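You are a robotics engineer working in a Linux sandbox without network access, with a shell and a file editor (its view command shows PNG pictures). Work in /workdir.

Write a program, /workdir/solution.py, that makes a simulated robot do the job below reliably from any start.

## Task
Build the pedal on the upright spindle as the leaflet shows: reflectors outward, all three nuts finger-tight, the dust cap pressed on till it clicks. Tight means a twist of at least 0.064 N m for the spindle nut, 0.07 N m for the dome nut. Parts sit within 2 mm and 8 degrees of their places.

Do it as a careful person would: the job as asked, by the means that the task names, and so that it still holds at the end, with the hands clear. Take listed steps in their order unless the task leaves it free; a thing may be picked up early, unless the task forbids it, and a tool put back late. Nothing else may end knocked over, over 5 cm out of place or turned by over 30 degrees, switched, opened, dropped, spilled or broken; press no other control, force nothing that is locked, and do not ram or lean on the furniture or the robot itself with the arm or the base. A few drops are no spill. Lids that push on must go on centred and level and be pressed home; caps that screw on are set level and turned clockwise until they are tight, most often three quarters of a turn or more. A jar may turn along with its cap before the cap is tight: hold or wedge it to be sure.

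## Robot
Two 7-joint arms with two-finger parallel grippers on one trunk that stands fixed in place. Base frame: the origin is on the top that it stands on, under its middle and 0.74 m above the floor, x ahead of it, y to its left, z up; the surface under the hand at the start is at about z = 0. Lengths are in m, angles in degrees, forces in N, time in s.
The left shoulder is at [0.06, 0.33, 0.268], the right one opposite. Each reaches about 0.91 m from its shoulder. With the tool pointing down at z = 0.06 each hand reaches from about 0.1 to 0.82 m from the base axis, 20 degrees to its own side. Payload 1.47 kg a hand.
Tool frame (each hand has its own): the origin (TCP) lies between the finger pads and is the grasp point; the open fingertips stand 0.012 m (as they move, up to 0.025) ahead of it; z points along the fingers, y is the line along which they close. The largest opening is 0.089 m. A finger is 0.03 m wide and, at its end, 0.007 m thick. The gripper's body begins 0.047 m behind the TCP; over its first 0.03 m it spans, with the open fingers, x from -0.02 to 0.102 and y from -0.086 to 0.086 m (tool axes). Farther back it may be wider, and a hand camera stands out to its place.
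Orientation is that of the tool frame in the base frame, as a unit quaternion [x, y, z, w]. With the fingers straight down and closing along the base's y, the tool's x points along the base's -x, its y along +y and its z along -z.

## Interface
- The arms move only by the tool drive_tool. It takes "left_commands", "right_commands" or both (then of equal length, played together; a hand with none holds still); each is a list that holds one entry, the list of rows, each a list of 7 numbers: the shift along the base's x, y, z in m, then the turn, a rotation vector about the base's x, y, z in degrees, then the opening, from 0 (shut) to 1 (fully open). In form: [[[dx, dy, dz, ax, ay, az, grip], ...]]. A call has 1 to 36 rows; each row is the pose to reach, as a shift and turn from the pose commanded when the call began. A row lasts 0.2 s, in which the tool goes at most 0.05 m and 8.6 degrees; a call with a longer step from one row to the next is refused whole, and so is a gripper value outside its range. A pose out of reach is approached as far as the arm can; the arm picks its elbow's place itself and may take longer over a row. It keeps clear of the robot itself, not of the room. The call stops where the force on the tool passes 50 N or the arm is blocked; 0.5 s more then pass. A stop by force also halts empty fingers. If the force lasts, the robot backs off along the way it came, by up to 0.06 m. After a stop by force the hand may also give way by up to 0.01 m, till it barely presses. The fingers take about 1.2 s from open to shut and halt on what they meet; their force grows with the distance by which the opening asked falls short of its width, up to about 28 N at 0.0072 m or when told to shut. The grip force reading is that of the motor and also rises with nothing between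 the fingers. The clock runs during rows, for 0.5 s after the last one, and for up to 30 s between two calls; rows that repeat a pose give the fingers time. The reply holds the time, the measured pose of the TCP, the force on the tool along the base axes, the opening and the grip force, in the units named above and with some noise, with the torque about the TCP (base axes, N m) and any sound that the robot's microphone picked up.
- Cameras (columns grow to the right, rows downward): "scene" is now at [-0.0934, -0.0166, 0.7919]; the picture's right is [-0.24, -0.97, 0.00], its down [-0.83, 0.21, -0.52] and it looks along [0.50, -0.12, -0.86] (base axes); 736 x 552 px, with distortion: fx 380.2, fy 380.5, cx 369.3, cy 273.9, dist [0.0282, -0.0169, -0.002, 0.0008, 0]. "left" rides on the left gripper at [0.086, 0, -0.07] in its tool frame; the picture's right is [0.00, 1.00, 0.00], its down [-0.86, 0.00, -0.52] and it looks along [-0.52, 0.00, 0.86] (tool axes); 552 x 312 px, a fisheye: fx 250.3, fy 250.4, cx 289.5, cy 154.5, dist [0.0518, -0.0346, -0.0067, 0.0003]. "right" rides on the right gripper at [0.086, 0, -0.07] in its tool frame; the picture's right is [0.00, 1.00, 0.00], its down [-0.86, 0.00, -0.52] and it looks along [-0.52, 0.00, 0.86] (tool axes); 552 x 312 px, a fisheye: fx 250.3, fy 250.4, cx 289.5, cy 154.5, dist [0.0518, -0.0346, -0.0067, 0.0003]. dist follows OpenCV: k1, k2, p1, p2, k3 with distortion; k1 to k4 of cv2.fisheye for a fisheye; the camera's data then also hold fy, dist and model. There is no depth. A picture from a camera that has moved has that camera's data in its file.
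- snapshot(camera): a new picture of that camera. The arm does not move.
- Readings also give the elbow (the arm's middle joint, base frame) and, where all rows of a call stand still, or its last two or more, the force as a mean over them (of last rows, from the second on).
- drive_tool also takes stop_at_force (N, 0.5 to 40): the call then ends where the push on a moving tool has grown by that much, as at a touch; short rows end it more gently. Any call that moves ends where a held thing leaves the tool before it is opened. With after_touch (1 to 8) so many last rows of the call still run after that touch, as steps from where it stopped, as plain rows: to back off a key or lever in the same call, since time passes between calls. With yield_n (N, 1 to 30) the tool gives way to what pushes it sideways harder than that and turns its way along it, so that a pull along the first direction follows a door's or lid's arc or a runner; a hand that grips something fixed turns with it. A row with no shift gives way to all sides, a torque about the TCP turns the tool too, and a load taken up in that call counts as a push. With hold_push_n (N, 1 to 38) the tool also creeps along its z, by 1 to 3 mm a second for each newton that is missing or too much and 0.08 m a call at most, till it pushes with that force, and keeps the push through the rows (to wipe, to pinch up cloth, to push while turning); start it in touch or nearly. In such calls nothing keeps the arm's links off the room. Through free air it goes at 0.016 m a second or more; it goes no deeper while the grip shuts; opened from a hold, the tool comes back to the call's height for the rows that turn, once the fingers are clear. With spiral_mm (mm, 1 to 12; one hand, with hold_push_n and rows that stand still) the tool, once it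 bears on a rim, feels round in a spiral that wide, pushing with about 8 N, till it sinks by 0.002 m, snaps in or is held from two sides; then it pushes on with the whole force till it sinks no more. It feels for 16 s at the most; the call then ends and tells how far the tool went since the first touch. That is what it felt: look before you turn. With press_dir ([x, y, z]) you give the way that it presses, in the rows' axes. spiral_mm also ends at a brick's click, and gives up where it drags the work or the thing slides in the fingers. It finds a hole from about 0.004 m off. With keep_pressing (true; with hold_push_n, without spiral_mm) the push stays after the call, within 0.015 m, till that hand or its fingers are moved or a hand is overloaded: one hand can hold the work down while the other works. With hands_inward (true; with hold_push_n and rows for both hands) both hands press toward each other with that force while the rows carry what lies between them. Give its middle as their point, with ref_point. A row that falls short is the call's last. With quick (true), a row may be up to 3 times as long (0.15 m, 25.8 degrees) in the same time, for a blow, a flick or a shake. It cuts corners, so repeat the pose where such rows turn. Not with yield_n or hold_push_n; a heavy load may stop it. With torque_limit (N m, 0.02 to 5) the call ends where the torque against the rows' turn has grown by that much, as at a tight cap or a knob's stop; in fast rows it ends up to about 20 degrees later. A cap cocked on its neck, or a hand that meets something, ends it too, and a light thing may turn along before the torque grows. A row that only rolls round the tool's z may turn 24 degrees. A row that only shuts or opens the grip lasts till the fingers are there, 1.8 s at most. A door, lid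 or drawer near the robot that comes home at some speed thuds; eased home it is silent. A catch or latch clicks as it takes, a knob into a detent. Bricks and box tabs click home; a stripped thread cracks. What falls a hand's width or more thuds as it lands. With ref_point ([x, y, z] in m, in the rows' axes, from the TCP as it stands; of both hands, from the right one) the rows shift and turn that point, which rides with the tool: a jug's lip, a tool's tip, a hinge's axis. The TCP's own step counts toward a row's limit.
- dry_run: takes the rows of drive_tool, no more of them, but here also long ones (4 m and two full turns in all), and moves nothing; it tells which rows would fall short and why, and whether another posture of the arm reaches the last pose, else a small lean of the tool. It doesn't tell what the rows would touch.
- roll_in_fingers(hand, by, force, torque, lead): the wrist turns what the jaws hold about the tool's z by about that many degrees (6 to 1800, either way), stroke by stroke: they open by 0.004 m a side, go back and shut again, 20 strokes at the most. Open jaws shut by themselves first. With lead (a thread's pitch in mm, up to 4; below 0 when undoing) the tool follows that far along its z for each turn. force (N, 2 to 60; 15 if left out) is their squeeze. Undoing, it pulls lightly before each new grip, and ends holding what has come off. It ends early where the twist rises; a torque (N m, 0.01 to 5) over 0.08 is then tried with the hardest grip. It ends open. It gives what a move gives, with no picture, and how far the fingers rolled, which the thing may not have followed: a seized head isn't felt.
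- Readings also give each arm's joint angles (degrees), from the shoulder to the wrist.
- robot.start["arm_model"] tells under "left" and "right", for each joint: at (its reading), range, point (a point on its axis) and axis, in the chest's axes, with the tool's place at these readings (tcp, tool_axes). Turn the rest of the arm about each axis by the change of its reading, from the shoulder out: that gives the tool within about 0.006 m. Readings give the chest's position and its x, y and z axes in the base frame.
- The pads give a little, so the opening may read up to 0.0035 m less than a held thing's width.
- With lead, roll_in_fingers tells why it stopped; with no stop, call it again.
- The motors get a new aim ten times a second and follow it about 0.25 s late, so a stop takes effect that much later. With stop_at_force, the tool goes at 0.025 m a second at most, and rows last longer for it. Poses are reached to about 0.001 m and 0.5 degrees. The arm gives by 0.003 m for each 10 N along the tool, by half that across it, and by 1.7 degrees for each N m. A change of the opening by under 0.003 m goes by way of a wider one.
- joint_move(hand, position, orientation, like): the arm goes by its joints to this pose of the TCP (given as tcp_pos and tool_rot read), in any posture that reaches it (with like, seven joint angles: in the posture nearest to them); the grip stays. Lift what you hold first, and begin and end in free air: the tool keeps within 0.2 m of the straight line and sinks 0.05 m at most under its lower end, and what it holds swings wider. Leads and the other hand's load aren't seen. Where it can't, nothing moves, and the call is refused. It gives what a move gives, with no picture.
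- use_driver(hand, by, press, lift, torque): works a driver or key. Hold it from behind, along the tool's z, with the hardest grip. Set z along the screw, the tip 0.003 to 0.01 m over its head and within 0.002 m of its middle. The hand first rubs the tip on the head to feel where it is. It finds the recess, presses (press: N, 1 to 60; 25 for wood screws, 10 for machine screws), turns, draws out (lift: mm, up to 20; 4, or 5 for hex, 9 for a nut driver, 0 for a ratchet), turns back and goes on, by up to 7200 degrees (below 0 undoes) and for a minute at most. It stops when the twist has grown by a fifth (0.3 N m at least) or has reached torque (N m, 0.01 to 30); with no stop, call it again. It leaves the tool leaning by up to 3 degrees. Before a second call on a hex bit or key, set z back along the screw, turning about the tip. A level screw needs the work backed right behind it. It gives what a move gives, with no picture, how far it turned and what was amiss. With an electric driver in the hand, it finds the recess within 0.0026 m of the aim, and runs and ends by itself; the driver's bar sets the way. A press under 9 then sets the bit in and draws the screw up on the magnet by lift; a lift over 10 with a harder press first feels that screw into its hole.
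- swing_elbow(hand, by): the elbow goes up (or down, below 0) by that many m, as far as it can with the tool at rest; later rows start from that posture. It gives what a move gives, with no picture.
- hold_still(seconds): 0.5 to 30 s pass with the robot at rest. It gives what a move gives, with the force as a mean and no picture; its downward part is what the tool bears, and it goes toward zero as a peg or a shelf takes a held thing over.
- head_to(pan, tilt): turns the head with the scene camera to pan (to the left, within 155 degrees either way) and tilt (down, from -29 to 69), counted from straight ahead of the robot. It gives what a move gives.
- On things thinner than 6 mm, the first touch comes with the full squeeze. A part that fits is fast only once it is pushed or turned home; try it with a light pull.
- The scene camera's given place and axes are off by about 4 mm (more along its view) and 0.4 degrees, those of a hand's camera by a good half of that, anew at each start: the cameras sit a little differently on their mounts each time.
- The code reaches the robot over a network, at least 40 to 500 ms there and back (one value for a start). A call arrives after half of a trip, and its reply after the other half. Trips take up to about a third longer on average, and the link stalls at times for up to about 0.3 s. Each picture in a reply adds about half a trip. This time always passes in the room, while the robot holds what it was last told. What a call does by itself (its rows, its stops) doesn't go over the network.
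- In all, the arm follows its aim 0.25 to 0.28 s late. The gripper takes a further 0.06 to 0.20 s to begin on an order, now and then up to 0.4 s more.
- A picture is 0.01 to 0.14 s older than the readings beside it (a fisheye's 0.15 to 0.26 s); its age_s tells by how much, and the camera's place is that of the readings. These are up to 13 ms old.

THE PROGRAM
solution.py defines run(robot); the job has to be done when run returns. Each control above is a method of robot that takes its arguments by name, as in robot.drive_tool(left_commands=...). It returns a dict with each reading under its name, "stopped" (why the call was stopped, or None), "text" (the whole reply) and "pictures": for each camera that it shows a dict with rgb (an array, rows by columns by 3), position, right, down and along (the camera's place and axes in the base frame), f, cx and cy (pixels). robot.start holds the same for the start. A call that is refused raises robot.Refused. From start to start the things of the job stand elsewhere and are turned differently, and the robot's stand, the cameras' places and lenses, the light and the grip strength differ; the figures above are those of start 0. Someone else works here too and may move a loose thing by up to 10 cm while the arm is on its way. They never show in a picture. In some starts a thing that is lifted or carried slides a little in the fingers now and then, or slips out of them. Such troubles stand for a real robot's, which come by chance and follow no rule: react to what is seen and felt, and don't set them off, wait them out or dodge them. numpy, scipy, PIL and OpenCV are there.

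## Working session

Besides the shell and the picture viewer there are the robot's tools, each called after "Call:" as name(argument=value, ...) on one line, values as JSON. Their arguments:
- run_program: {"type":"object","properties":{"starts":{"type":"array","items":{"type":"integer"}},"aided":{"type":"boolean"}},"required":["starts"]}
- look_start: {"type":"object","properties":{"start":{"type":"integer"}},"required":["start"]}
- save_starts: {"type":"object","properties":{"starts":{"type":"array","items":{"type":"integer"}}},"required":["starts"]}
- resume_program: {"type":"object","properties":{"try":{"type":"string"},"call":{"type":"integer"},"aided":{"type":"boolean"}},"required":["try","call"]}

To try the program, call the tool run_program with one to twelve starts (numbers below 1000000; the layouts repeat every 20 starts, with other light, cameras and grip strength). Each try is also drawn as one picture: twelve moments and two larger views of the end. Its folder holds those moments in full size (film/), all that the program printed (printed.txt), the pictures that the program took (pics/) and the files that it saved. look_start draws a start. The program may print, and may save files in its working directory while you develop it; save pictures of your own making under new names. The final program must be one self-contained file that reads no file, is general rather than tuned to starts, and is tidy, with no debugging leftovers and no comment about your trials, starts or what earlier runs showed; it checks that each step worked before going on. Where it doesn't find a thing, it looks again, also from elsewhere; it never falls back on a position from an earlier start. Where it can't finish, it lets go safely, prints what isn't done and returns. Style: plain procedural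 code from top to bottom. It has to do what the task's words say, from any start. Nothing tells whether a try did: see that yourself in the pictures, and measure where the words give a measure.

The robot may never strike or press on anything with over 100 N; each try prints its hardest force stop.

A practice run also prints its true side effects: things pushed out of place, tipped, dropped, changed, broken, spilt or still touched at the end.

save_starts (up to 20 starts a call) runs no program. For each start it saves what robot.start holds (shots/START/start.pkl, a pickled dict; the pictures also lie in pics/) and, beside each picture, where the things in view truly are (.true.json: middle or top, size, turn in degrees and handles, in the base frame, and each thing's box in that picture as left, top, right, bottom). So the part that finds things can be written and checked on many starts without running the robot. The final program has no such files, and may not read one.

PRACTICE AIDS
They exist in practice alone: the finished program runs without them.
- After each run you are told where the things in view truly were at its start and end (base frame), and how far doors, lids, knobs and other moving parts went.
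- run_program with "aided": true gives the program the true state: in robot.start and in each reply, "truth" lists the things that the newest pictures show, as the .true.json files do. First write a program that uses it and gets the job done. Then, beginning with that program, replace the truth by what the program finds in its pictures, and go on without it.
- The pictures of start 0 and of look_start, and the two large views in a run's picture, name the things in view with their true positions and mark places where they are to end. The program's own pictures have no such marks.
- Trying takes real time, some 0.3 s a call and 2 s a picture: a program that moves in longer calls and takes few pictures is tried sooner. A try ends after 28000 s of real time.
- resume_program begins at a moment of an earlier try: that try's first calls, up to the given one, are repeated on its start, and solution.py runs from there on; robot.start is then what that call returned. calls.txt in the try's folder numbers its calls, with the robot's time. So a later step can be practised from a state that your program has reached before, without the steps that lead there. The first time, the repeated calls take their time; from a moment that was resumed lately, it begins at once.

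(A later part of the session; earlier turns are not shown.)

```bash
cd /workdir; wc -l src/*.py; cat src/a_motion.py src/b_camera.py
```

```text
   299 src/a_motion.py
   154 src/b_camera.py
   205 src/c_shapes.py
   467 src/d_find.py
   316 src/e_room.py
   319 src/f_hand.py
   560 src/g_build.py
  2320 total
"""Builds the block pedal on its spindle with the right hand and that hand's camera.

Lengths are in mm and angles in degrees; they are converted where the robot is called.
A pose is a 4 x 4 matrix in the base frame.
"""
from contextlib import suppress
from functools import lru_cache
from itertools import islice, product
from types import SimpleNamespace

import cv2
import numpy as np
from scipy import ndimage
from scipy.spatial import ConvexHull
from scipy.spatial.transform import Rotation

FULL_OPENING = 89.0
ROW_SHIFT, ROW_TURN, ROW_ROLL, MAX_ROWS = 45.0, 8.3, 22.0, 36
UP = np.array([0.0, 0.0, 1.0])
FREE_HEIGHT = 300.0

FELL_SHORT = "the hand fell short"

# aim and opening are what the hand was last told; held is the part that it carries.
arm = SimpleNamespace(robot=None, reading=None, aim=None, opening=FULL_OPENING, base=None, held=None, heard="")


class Trouble(Exception):
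    """A step did not work."""


class Dropped(Trouble):
    """The held part has left the fingers."""


class NoWayIn(Trouble):
    """The held part doesn't go onto or into its place."""


class Missing(Trouble):
    """A thing is nowhere to be seen."""


# ---------------------------------------------------------------- poses

def shift(x=0.0, y=0.0, z=0.0):
    pose = np.eye(4)
    pose[:3, 3] = x, y, z
    return pose


def turn(x=0.0, y=0.0, z=0.0):
    """The pose of a rotation vector."""
    pose = np.eye(4)
    pose[:3, :3] = Rotation.from_rotvec([x, y, z], degrees=True).as_matrix()
    return pose


def apply(pose, points):
    return np.asarray(points, float) @ pose[:3, :3].T + pose[:3, 3]


def inverse(pose):
    return np.linalg.inv(pose)


def wrap(angle, period=360.0):
    return (angle + period / 2) % period - period / 2


def bearing(vector):
    return np.degrees(np.arctan2(vector[1], vector[0]))


def heading(angle):
    return np.array([np.cos(np.radians(angle)), np.sin(np.radians(angle)), 0.0])


def turn_between(start, end):
    return Rotation.from_matrix(end[:3, :3] @ start[:3, :3].T).as_rotvec(degrees=True)


def hand_pose(point, yaw, lean=0.0):
    """Fingers down with the camera looking along yaw; a lean points the fingers against that way."""
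    return shift(*point) @ turn(z=yaw) @ turn(y=180 + lean)


def hand_yaw(pose):
    return bearing(pose[:3, 1]) - 90


def hand_lean(pose):
    return np.degrees(np.arctan2(-pose[:3, 2] @ heading(hand_yaw(pose)), -pose[2, 2]))


def about(point, move):
    """The move made about a point instead of the origin."""
    return shift(*point) @ move @ shift(*-np.asarray(point, float))


# ---------------------------------------------------------------- moving the hand

def ask(control, **arguments):
    """Calls one of the robot's controls and notes what the microphone heard."""
    try:
        reply = getattr(arm.robot, control)(**arguments)
    except arm.robot.Refused as why:
        raise Trouble(f"the robot refused a call ({why})") from why
    arm.heard += reply.get("heard") or ""
    return reply


def measured(hand="right"):
    pose = shift(*np.array(arm.reading[hand + "_tcp_pos"]) * 1000)
    pose[:3, :3] = Rotation.from_quat(arm.reading[hand + "_tool_rot"]).as_matrix()
    return pose


def gap():
    return arm.reading["right_opening"] * 1000


def between(start, end, step=ROW_SHIFT, angle=ROW_TURN):
    """Poses along the straight way from start to end."""
    way, spin = end[:3, 3] - start[:3, 3], turn_between(start, end)
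    count = int(max(1, np.ceil(np.linalg.norm(way) / step), np.ceil(np.linalg.norm(spin) / angle)))
    poses = []
    for part in np.arange(1, count + 1) / count:
        pose = turn(*spin * part) @ start
        pose[:3, 3] = start[:3, 3] + way * part
        poses.append(pose)
    return poses


def through(start, poses):
    """The poses, with more between those that are too far apart for one row."""
    return [pose for ends in zip([start] + poses, poses) for pose in between(*ends)]


def rows_for(start, poses, openings):
    """The robot's rows for the poses; their rotation vectors grow on past half a turn."""
    rows, spin = [], np.zeros(3)
    for pose, opening in zip(poses, openings):
        short = turn_between(start, pose)
        long = short * (1 - 360 / max(np.linalg.norm(short), 1e-6))
        spin = long if np.linalg.norm(spin) > 90 and long @ spin > 0 else short
        rows.append([*(pose - start)[:3, 3] / 1000, *spin, np.clip(opening / FULL_OPENING, 0, 1)])
    return np.array(rows).tolist()


def check_grip():
    part = arm.held
    if part and (gap() < max(part.gap - 2.5, 0.4 * part.gap, part.grip.opening + 0.8)
                 or "left the tool" in (arm.reading["stopped"] or "")):
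        arm.held = None
        raise Dropped(f"the {part.kind.name} slipped out of the fingers")


def nearest_on(path, pose):
    """The pose, moved onto the nearest point of a path of poses."""
    points = np.array([step[:3, 3] for step in path])
    ways = np.diff(points, axis=0)
    parts = (((pose[:3, 3] - points[:-1]) * ways).sum(1) / ((ways ** 2).sum(1) + 1e-9)).clip(0, 1)
    misses = points[:-1] + ways * parts[:, None] - pose[:3, 3]
    miss = min(misses, key=np.linalg.norm)
    return shift(*miss) @ pose if np.linalg.norm(miss) < 2.5 else pose


def drive(poses, openings=None, **options):
    """Plays the poses, one a row; returns why it stopped, or None."""
    openings = [arm.opening] * len(poses) if openings is None else openings
    first = 0
    while first < len(poses):
        last = first + 1
        while (last < min(len(poses), first + MAX_ROWS)
               and np.linalg.norm(turn_between(arm.aim, poses[last])) < 170):
            last += 1
        path = [arm.aim] + poses[first:last]
        rows = rows_for(arm.aim, path[1:], openings[first:last])
        arm.reading = ask("drive_tool", right_commands=[rows], **options)
        arm.aim, arm.opening, first = path[-1], openings[last - 1], last
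        now, stop = measured(), arm.reading["stopped"]
        miss = now[:3, 3] - arm.aim[:3, 3]
        if "hold_push_n" in options:
            arm.aim = shift(z=miss[2]) @ arm.aim if not stop else now
        elif stop:
            arm.aim = nearest_on(path, now)
        elif np.linalg.norm(miss) > 6 or np.linalg.norm(turn_between(now, arm.aim)) > 3:
            arm.aim, stop = now, FELL_SHORT
        elif not options and np.linalg.norm((path[-1] - path[0])[:3, 3]) > 5:
            # The joints move in small steps, so a small miss tells only a little about where the aim truly is.
            trust = np.where(np.abs(miss) > 1.8, 0.8, 0.2)
            arm.aim = shift(*trust * miss) @ turn(*0.3 * turn_between(arm.aim, now)) @ arm.aim
        check_grip()
        if stop:
            return stop
    return None


def go(pose, step=ROW_SHIFT, **options):
    """Straight to the pose, through what should be free air."""
    stop = drive(between(arm.aim, pose, step), **options)
    if stop == FELL_SHORT and np.linalg.norm(arm.reading["right_ft_force"]) < 5:
        stop = drive(between(arm.aim, pose, step), **options)
    if stop:
        raise Trouble(stop)


def rise(height, step=ROW_SHIFT):
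    go(shift(z=height) @ arm.aim, step)


def set_opening(opening):
    return drive([arm.aim], [opening])


def settle(goal, point, tolerance):
    """Goes to the goal and nudges the aim until a point of the tool frame is truly over or under its place there."""
    go(goal, 20)
    for _ in range(12):
        miss = (apply(goal, point) - apply(measured(), point)) * [1, 1, 0]
        if np.linalg.norm(miss) < tolerance:
            break
        go(shift(*0.7 * miss) @ arm.aim)


def feel_down(depth, force=4.0, step=4.0):
    """Lowers the hand by at most that depth; tells whether it touched something."""
    return drive(between(arm.aim, shift(z=-depth) @ arm.aim, step), stop_at_force=force) is not None


def press(force, rows):
    """Pushes down with that force, as far as it goes."""
    drive([arm.aim] * rows, hold_push_n=force, press_dir=[0, 0, -1])


def ease_off(height):
    """Rises after a push, which leaves the aim deeper than the hand."""
    drive([shift(z=z) @ arm.aim for z in [*np.arange(1.5, min(height, 9), 1.5), *np.arange(9, height, 10), height]])


def unwind():
    """Takes the hand far from everything, where the arm goes into its usual posture by its joints; returns the way back."""
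    low, outward = arm.aim, bearing(arm.aim[:3, 3] - arm.base)
    above = shift(z=max(0.0, FREE_HEIGHT - low[2, 3])) @ low
    go(above)
    go(shift(*arm.base + 330 * heading(outward) + 400 * UP - low[:3, 3]) @ low)
    usual = [outward, -15, 0, 120, 0, 70, arm.reading["right_joint angles"][6]]
    with suppress(Trouble):
        arm.reading = ask("joint_move", hand="right", position=(arm.aim[:3, 3] / 1000).tolist(),
                          orientation=Rotation.from_matrix(arm.aim[:3, :3]).as_quat().tolist(), like=list(map(float, usual)))
    return [above, low]


def tidy_posture():
    """Brings the elbow back over the arm and unwinds the shoulder; both stray as the hand moves about."""
    elbow = np.array(arm.reading["right_elbow"]) * 1000 - arm.base
    if abs(arm.reading["right_joint angles"][2]) > 80:
        for pose in unwind():
            go(pose)
    elif abs(elbow @ heading(bearing(arm.aim[:3, 3] - arm.base) + 90)) > 120:
        with suppress(Trouble):
            arm.reading = ask("swing_elbow", hand="right", by=0.3)


def straighten_up():
    """Gets the arm out of a posture from which it finds no way on."""
    unwind()
    go(hand_pose(arm.aim[:3, 3], hand_yaw(arm.aim)))
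    unwind()


def wrist_roll_at(pose):
    """The last joint's reading to be expected there, within half a turn of its middle."""
    now = measured()
    swing = wrap(bearing(pose[:3, 3] - arm.base) - bearing(now[:3, 3] - arm.base))
    return wrap(arm.reading["right_joint angles"][6] + swing - hand_yaw(pose) + hand_yaw(now))


def way_across(start, end, other_way=False):
    """Poses from start to end that keep off the arm's own base and within the wrist's range.

    Near the ends of that range, the wrist may get there by turning the other way round.
    """
    ends = [pose[:3, 3] - arm.base for pose in (start, end)]
    swing = wrap(bearing(ends[1]) - bearing(ends[0]))
    roll = wrist_roll_at(end)
    spin = swing - roll + wrist_roll_at(start) + other_way * np.copysign(360, roll)
    leans = hand_lean(start), hand_lean(end)
    radii = [np.hypot(*point[:2]) for point in ends]
    length = np.linalg.norm([np.radians(swing) * max(radii), radii[1] - radii[0], ends[1][2] - ends[0][2]])
    count = int(max(1, np.ceil(length / 40), np.ceil(np.hypot(spin, leans[1] - leans[0]) / 8)))
    poses = []
    for part in np.arange(1, count) / count:
        point = heading(bearing(ends[0]) + swing * part) * (radii[0] + (radii[1] - radii[0]) * part)
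        point[2] = ends[0][2] + (ends[1][2] - ends[0][2]) * part
        poses.append(hand_pose(arm.base + point, hand_yaw(start) + spin * part,
                               leans[0] + (leans[1] - leans[0]) * part))
    return through(start, poses + [end])


# ---------------------------------------------------------------- the hand's shape

def tip_length(opening):
    """How far the fingertips stand ahead of the TCP."""
    return 25.0 - (opening - 18.0) ** 2 / 390


def hand_boxes(opening):
    """Boxes (x range, y range, z range) round the fingers, knuckles, body, camera and wrist, in the tool frame."""
    half, tip = opening / 2, tip_length(opening)
    boxes = []
    for side in (-1, 1):
        boxes += [((-16, 16), (side * half, side * (half + 7)), (tip - 40, tip)),
                  ((-8, 8), (side * half, side * (half + 14)), (tip - 40, tip - 13)),
                  ((-18, 18), (side * half, side * (half + 26)), (tip - 52, tip - 34)),
                  ((-18, 18), (side * half, side * (half * 0.65 + 58)), (-60, tip - 52))]
    return boxes + [((-21, 38), (-52, 52), (-77, -47)), ((-38, 38), (-52, 52), (-150, -77)),
                    ((38, 102), (-22, 22), (-110, -55)), ((-62, -38), (-30, 30), (-130, -85)),
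                    ((-55, 55), (-55, 55), (-300, -150))]


def box_points(box, step):
    """Points on a box's faces."""
    axes = [np.linspace(low, high, int(abs(high - low) / step) + 2) for low, high in box]
    points = np.stack(np.meshgrid(*axes), -1).reshape(-1, 3)
    return points[np.isclose(points[..., None], box).any((1, 2))]


@lru_cache
def hand_points(opening):
    """Points all over the hand; those behind the fingers stand out a little, to be safe."""
    boxes = hand_boxes(opening)
    fingers = [box_points(box, 4) for box in boxes if box[2][1] > -5]
    return np.vstack(fingers + [box_points(box, 8) + 4 * UP for box in boxes if box[2][1] <= -5])


# ---------------------------------------------------------------- the hand's camera

# mount and offset correct the camera's given place, in its own frame and in the base frame.
camera = SimpleNamespace(mount=np.eye(4), offset=np.zeros(3), table_colour=None)


def make_view(picture, tool, opening):
    """A picture with its camera's place as given, and the pose and opening of the hand that took it."""
    pose = shift(*np.array(picture["position"]) * 1000 - camera.offset)
    axes = np.array([picture["right"], picture["down"], picture["along"]]).T
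    pose[:3, :3] = Rotation.from_matrix(axes).as_matrix()
    rgb = picture["rgb"].astype(np.float32)
    view = SimpleNamespace(rgb=rgb, pose=pose, tool=tool, opening=opening, dist=picture["dist"],
                           focal=np.array([picture["f"], picture["fy"]]),
                           centre=np.array([picture["cx"], picture["cy"]]))
    develop(view)
    return view


def develop(view):
    view.open_sight = open_sight(view)
    view.colour = colour_against_table(view)
    view.light = light_and_tint(view)
    view.grain = edge_directions(view)


def look():
    """A view from where the hand is, once it has come to rest."""
    drive([arm.aim])
    return make_view(ask("snapshot", camera="right")["pictures"]["right"], measured(), gap())


def eye(view):
    return (view.pose @ camera.mount)[:3, 3]


def project(view, points):
    """Where points of the base frame appear in the fisheye picture."""
    pose = view.pose @ camera.mount
    local = (points - pose[:3, 3]) @ pose[:3, :3]
    off_axis = np.maximum(np.hypot(local[..., 0], local[..., 1]), 1e-9)
    angle = np.minimum(np.arctan2(off_axis, local[..., 2]), 1.3)
    k, square = view.dist, angle * angle
    radius = angle * (1 + square * (k[0] + square * (k[1] + square * (k[2] + square * k[3]))))
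    return local[..., :2] * (radius / off_axis)[..., None] * view.focal + view.centre


def sample(image, pixels, method=cv2.INTER_LINEAR):
    """The image's values at an array of pixels of any shape; zero outside of it."""
    count = pixels.size // 2
    padded = np.zeros((count // 256 + 1, 256, 2), np.float32)
    padded.reshape(-1, 2)[:count] = pixels.reshape(-1, 2)
    values = cv2.remap(image, padded, None, method).reshape(-1, *image.shape[2:])
    return values[:count].reshape(*pixels.shape[:-1], *image.shape[2:])


def open_sight(view):
    """1 for the pixels that show the room, 0 for the lens's rim and the fingers."""
    mask = np.zeros(view.rgb.shape[:2], np.uint8)
    cv2.circle(mask, tuple(map(int, view.centre)), int(view.focal[0] * 1.06), 1, -1)
    mask[:2] = mask[-2:] = mask[:, :2] = mask[:, -2:] = 0
    fingers = np.zeros_like(mask)
    for box in hand_boxes(view.opening)[:8]:
        outline = cv2.convexHull(np.round(project(view, apply(view.tool, box_points(box, 12)))).astype(np.int32))
        cv2.fillConvexPoly(fingers, outline, 1)
    margin = 3 if camera.mount[:3, 3].any() else 17
    return (mask * (1 - cv2.dilate(fingers, np.ones((margin, margin), np.uint8)))).astype(np.float32)


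def colour_against_table(view):
    """Lightness, warmth and greenness of each pixel, as logarithms that are zero on the bare table."""
    red, green, blue = np.log(cv2.GaussianBlur(view.rgb, (0, 0), 0.6) + 4).transpose(2, 0, 1)
    colour = np.stack([green, red - blue, green - (red + blue) / 2], -1)
    lit = colour[(view.open_sight > 0) & (green > 4.3)]
    if camera.table_colour is None:
        return colour
    table = lit[np.abs(lit[:, 1] - camera.table_colour[1]) < 0.05]
    lightness = np.median(table[:, 0]) if len(table) > 5000 else camera.table_colour[0]
    return colour - np.float32([lightness, *camera.table_colour[1:]])


def learn_table_colour(views):
    """The commonest colour at table height is the table's."""
    spots = plane((100, -600), (450, 100), 5, 0)
    seen = np.vstack([sample(view.colour, project(view, spots))[sample(view.open_sight, project(view, spots)) > 0.99]
                      for view in views])
    counts, edges = np.histogram(seen[:, 1], np.arange(-0.5, 1.5, 0.02))
    commonest = edges[np.argmax(ndimage.gaussian_filter1d(counts, 1))] + 0.01
    camera.table_colour = np.median(seen[np.abs(seen[:, 1] - commonest) < 0.05], axis=0)
    for view in views:
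        develop(view)


def light_and_tint(view):
    """Linear brightness, and two tints that are zero on the table whether it is lit or shaded."""
    red, green, blue = ((view.rgb / 150) ** 2.2).transpose(2, 0, 1)
    warmth = 0.25 if camera.table_colour is None else camera.table_colour[1]
    red, blue = red * np.exp(-1.1 * warmth), blue * np.exp(1.1 * warmth)
    channels = [(red + 2 * green + blue) / 4, 1.3 * (red - blue), green - (red + blue) / 2]
    return cv2.GaussianBlur(np.stack(channels, -1).astype(np.float32), (0, 0), 0.5)


def edge_directions(view):
    """The direction of the edge at each pixel as a doubled angle, of length 1 on a clear edge."""
    smooth = cv2.GaussianBlur(view.light, (0, 0), 0.6)
    gain = 68 / (smooth[..., :1] + 0.02) ** 0.55
    across, down = (cv2.Sobel(smooth, cv2.CV_32F, *order) / 8 * gain for order in ((1, 0), (0, 1)))
    doubled = np.stack([(across ** 2 - down ** 2).sum(-1), (2 * across * down).sum(-1)], -1)
    strength = (across ** 2 + down ** 2).sum(-1, keepdims=True)
    rivals = cv2.GaussianBlur(strength, (0, 0), 1.5)[..., None]
    return 1.5 * doubled / (strength + rivals + 12) * view.open_sight[..., None]


def plane(low, high, step, z):
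    xs, ys = np.arange(low[0], high[0], step), np.arange(low[1], high[1], step)
    return np.stack(np.broadcast_arrays(xs[:, None], ys[None, :], float(z)), -1)
```

```bash
cd /workdir; cat src/c_shapes.py
```

```text
# ---------------------------------------------------------------- shapes

def ring(diameter, z, x=0.0, y=0.0, corners=32):
    angles = np.arange(corners) * 2 * np.pi / corners
    return np.c_[x + diameter / 2 * np.cos(angles), y + diameter / 2 * np.sin(angles), np.full(corners, z)]


def cylinder(diameter, foot, top, x=0.0, y=0.0, corners=32):
    return np.vstack([ring(diameter, foot, x, y, corners), ring(diameter, top, x, y, corners)])


def hexagon(across_flats, foot, top, x=0.0, y=0.0):
    """A hexagonal prism with two flats facing along y."""
    return cylinder(across_flats / np.cos(np.pi / 6), foot, top, x, y, 6)


def block(length, width, foot, top, x=0.0, y=0.0, chamfer=0.0):
    corners = [(length / 2 - chamfer, width / 2), (length / 2, width / 2 - chamfer)]
    return np.array([(x + i * a, y + j * b, z) for a, b in corners for i in (-1, 1) for j in (-1, 1)
                     for z in (foot, top)])


def edge_samples(start, end, normal, other_normal, spacing):
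    """Rows of point, direction and the normals of the two faces that meet along the edge."""
    length = np.linalg.norm(end - start)
    count = max(1, round(length / spacing))
    return [(start + (end - start) * (k + 0.5) / count, (end - start) / length, normal, other_normal)
            for k in range(count)]


def make_shape(pieces, marks=(), spacing=2.5):
    """A shape from convex pieces, each given by its corners, and closed lines drawn on upper (+1) or lower (-1) faces."""
    hulls = [ConvexHull(piece) for piece in pieces]
    solids = [np.unique(np.round(hull.equations, 5), axis=0) for hull in hulls]
    edges = []
    for hull, solid in zip(hulls, solids):
        own = []
        for face, neighbours in enumerate(hull.neighbors):
            for other in neighbours[neighbours > face]:
                normals = hull.equations[[face, other], :3]
                if normals[0] @ normals[1] < 0.9999:
                    ends = hull.points[np.intersect1d(hull.simplices[face], hull.simplices[other])]
                    own += edge_samples(*ends, *normals, spacing)
        own = np.array(own)
        edges.append(own[distance_to([other for other in solids if other is not solid], own[:, 0]) > 0.05])
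    for line, facing in marks:
        edges += [np.array(edge_samples(start, end, facing * UP, facing * UP, spacing))
                  for start, end in zip(line, np.roll(line, -1, 0))]
    return SimpleNamespace(edges=np.vstack(edges), solids=solids, corners=np.vstack(pieces))


def distance_to(solids, points):
    """How far the points are outside the nearest solid (at least; below zero inside of it)."""
    nearest = np.full(len(points), 1e3)
    for planes in solids:
        nearest = np.minimum(nearest, (points @ planes[:, :3].T + planes[:, 3]).max(1))
    return nearest


def solids_at(shape, pose):
    return [planes @ inverse(pose) for planes in shape.solids]


def joined(things):
    """One shape from pairs of shape and pose."""
    edges = [shape.edges @ pose[:3, :3].T + np.outer([1, 0, 0, 0], pose[:3, 3]) for shape, pose in things]
    return SimpleNamespace(edges=np.vstack(edges), solids=[planes for thing in things for planes in solids_at(*thing)],
                           corners=np.vstack([apply(pose, shape.corners) for shape, pose in things]))


def hidden_by(solids, points, eye_point):
    hidden = np.zeros(len(points), bool)
    for planes in solids:
        outside = points @ planes[:, :3].T + planes[:, 3] + 0.15
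        rate = (eye_point - points) @ planes[:, :3].T + 1e-9
        crossing = -outside / rate
        hidden |= np.where(rate > 0, crossing, 1.0).min(1) > np.where(rate < 0, crossing, 0.0).max(1).clip(0)
    return hidden


ROD_RADIUS, SPINDLE_TOP, BOARD_TOP, STAND_TOP = 29.0, 131.0, 10.0, 6.0
SLOT = np.array([(12, 6.5), (10.3, 6.5), (10.3, 8.3), (6.6, 8.3), (6.6, -8.3), (10.3, -8.3), (10.3, -6.5), (12, -6.5)])

STAND_FITTINGS = ([block(29.7, 37.3, STAND_TOP, 22.3), cylinder(7.8, 22.3, SPINDLE_TOP - 1, corners=24), cylinder(17.8, 33, 36.2)]
                  + [hexagon(9.7, STAND_TOP, 10.3, x, y) for x in (-25, 25) for y in (-35, 35)])
STAND = make_shape([block(70, 90, 0, STAND_TOP)] + STAND_FITTINGS, spacing=4)
STAND_DETAIL = make_shape(STAND_FITTINGS, spacing=2)
STAND_DETAIL.edges = STAND_DETAIL.edges[STAND_DETAIL.edges[:, 0, 2] > 9.9]
LEAFLET = make_shape([np.array([(x, y, z) for x, z in ((0, 0), (134, 265), (193, 0)) for y in (-210, 210)], float)],
                     spacing=8)
LEAFLET.edges = LEAFLET.edges[LEAFLET.edges[:, 0, 0] < 0.506 * LEAFLET.edges[:, 0, 2] + 1]
LARGE_BEARING = make_shape([cylinder(22, 0, 6)], [(ring(d, z), side) for d in (10, 13.4, 18.8)
                                                  for z, side in ((6, 1), (0, -1))])
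SMALL_BEARING = make_shape([cylinder(16, 0, 5, corners=24)], [(ring(8.2, z, corners=20), side)
                                                              for z, side in ((5, 1), (0, -1))])
WASHER = make_shape([cylinder(15, 0, 1.8, corners=24)], [(ring(8.4, z, corners=20), side)
                                                         for z, side in ((1.8, 1), (0, -1))])
SPINDLE_NUT = make_shape([hexagon(13, 0, 6.5)], [(ring(8.4, z, corners=20), side)
                                                 for z, side in ((6.5, 1), (0, -1))], spacing=1.5)
BARREL = make_shape([block(86, 29, 8, 10.5, chamfer=1.5), cylinder(21, 10.5, 83.5), cylinder(26, 0, 8)]
                    + [cylinder(5, 10.5, 81.5, x, corners=16) for x in (-ROD_RADIUS, ROD_RADIUS)],
                    [(ring(16.5, 83.5), 1)], spacing=3.5)
TREAD = make_shape([block(18.6, 24, 0, 62, -2.7), block(5.4, 3.7, 0, 62, 9.3, 10.15), block(5.4, 3.7, 0, 62, 9.3, -10.15),
                    block(1.7, 1.8, 0, 62, 11.15, 7.4), block(1.7, 1.8, 0, 62, 11.15, -7.4)],
                   [(ring(6, z, corners=12), side) for z, side in ((62, 1), (0, -1))])
TREAD_END = SimpleNamespace(edges=TREAD.edges[TREAD.edges[:, 0, 2] > 61.9], solids=TREAD.solids)
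REFLECTOR = make_shape([block(3, 16, 0, 61)])
END_PLATE = make_shape([block(86, 29, 0, 2.5, chamfer=1.5)],
                       [(line, side) for z, side in ((2.5, 1), (0, -1))
                        for line in (ring(22, z), ring(5.9, z, -ROD_RADIUS, corners=12), ring(5.9, z, ROD_RADIUS, corners=12))],
                       spacing=3.5)
DOME_NUT = make_shape([hexagon(11, 0, 8.5), np.vstack([ring(10.4 * np.cos(a), 8.5 + 4.7 * np.sin(a), corners=16)
                                                       for a in (0, 0.45, 0.9, 1.35)])],
                      [(ring(5, 0, corners=10), -1)], spacing=1.8)
DUST_CAP = make_shape([np.vstack([cylinder(25, 0, 18), ring(14, 19.5)])], [(ring(21, 0), -1)])
CAP_MOUTH = SimpleNamespace(edges=make_shape([cylinder(25, 4, 5)], [(ring(16.3, 4), -1)]).edges[-32:], solids=[])
CAP_UPSIDE_DOWN = shift(z=19.5) @ turn(x=180)
PEG = make_shape([cylinder(12, 0, 27, corners=8)])
HOLDERS = {"reflector": make_shape([block(10, 24, 0, 19)]),
           "end plate": make_shape([block(6, 24, 0, 18, x) for x in (-19, 19)])}


# ---------------------------------------------------------------- fitting shapes to pictures

def seen_edges(view, shape, pose, blockers=()):
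    """The shape's edge samples that the view can show: their numbers, pixels, normals and whether on the outline."""
    camera_point = apply(inverse(pose), eye(view))
    points, along, first, second = shape.edges.transpose(1, 0, 2)
    facing = [((camera_point - points) * normal).sum(1) > 0 for normal in (first, second)]
    bend = (first * second).sum(1)
    outline = facing[0] != facing[1]
    numbers = np.flatnonzero(outline | (facing[0] & facing[1] & ((bend < 0.6) | (bend > 0.99995))))
    numbers = numbers[~hidden_by(shape.solids, points[numbers], camera_point)]
    placed = apply(pose, points[numbers])
    pixels = project(view, placed)
    way = project(view, apply(pose, points[numbers] + 0.1 * along[numbers])) - pixels
    normals = way[:, ::-1] * [1, -1] / (np.linalg.norm(way, axis=1, keepdims=True) + 1e-9)
    keep = (sample(view.open_sight, pixels) > 0.99) & ~hidden_by(blockers, placed, eye(view))
    return numbers[keep], pixels[keep], normals[keep], outline[numbers[keep]]


def nearest_edges(view, pixels, normals, reach):
    """How far along each normal the clearest edge within reach lies, and its contrast."""
    steps = np.arange(-reach - 1, reach + 1.01, 0.25)
    lines = pixels[:, None] + normals[:, None] * steps[:, None]
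    beside = 0.8 * normals[:, None, ::-1] * [1, -1]
    profile = sum(sample(view.light, lines + k * beside, cv2.INTER_CUBIC) for k in (-1, 0, 1)) / 3
    gain = 68 / (np.abs(profile[..., 0]).mean(1, keepdims=True) + 0.02) ** 0.55
    slope, steps = np.linalg.norm(profile[:, 4:] - profile[:, :-4], axis=2) * gain, steps[3:-3]
    before, here, after = slope[:, :-2], slope[:, 1:-1], slope[:, 2:]
    peaks = here * (here >= before) * (here >= after)
    best = np.arange(len(pixels)), (peaks * np.exp(-(steps / reach) ** 2)).argmax(1)
    bend = np.minimum(before[best] - 2 * here[best] + after[best], -1e-6)
    return steps[best[1]] + 0.125 * np.clip((before[best] - after[best]) / bend, -2, 2), peaks[best]


def fit(views, shape, placed, spreads, reaches=(4, 2.5, 1.5, 1.2), blockers=()):
    """The pose placed(*values) whose edges meet the pictures' edges; spreads tell how far values may be from zero."""
    values = np.zeros(len(spreads))
    for reach in reaches:
        pose, found = placed(*values), []
        for view in views:
            numbers, pixels, normals, outline = seen_edges(view, shape, pose, blockers)
            if len(numbers) > 3:
                offsets, contrast = nearest_edges(view, pixels, normals, reach)
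                weights = np.sqrt(np.clip(contrast - 2.5, 0, 20) / 20) * np.where(outline, 1.0, 0.6)
                found.append((view, shape.edges[numbers, 0], pixels + normals * offsets[:, None], normals * weights[:, None]))
        if not found:
            break

        def misses(trial):
            pose = placed(*trial)
            return np.concatenate([((project(view, apply(pose, points)) - targets) * normals).sum(1)
                                   for view, points, targets, normals in found])

        now = misses(values)
        slopes = np.array([(misses(values + 0.01 * unit) - now) / 0.01 for unit in np.eye(len(values))]).T
        prior, change = (0.5 / np.array(spreads)) ** 2, np.zeros(len(values))
        for _ in range(15):
            trusted = slopes.T / (1 + ((now + slopes @ change) / max(0.3, reach / 5)) ** 2)
            change = -np.linalg.solve(trusted @ slopes + np.diag(prior), trusted @ now + prior * values)
        values = values + change
    return placed(*values)


def edge_match(views, shape, pose, moves=np.zeros((1, 3)), blockers=()):
    """How well the pictures' edges follow the shape's, from about 0 to 1, with the pose shifted by each of the moves."""
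    total, count = np.zeros(len(moves)), 8.0
    for view in views:
        numbers, pixels, normals, outline = seen_edges(view, shape, pose, blockers)
        if len(numbers) > 3:
            points = apply(pose, shape.edges[numbers, 0])
            weights = np.where(outline, 1.0, 0.5)
            doubled = np.c_[normals[:, 0] ** 2 - normals[:, 1] ** 2, 2 * normals[:, 0] * normals[:, 1]]
            if np.abs(moves).max() < 6:
                slopes = project(view, points + np.eye(3)[:, None]) - pixels
                moved = np.float32(moves) @ np.float32(slopes).reshape(3, -1) + np.float32(pixels).ravel()
            else:
                moved = project(view, points + moves[:, None])
            grain = sample(view.grain, moved.reshape(-1, 2)).reshape(len(moves), -1)
            total += grain @ np.float32(doubled * weights[:, None]).ravel()
            count += weights.sum()
    return total / count
```

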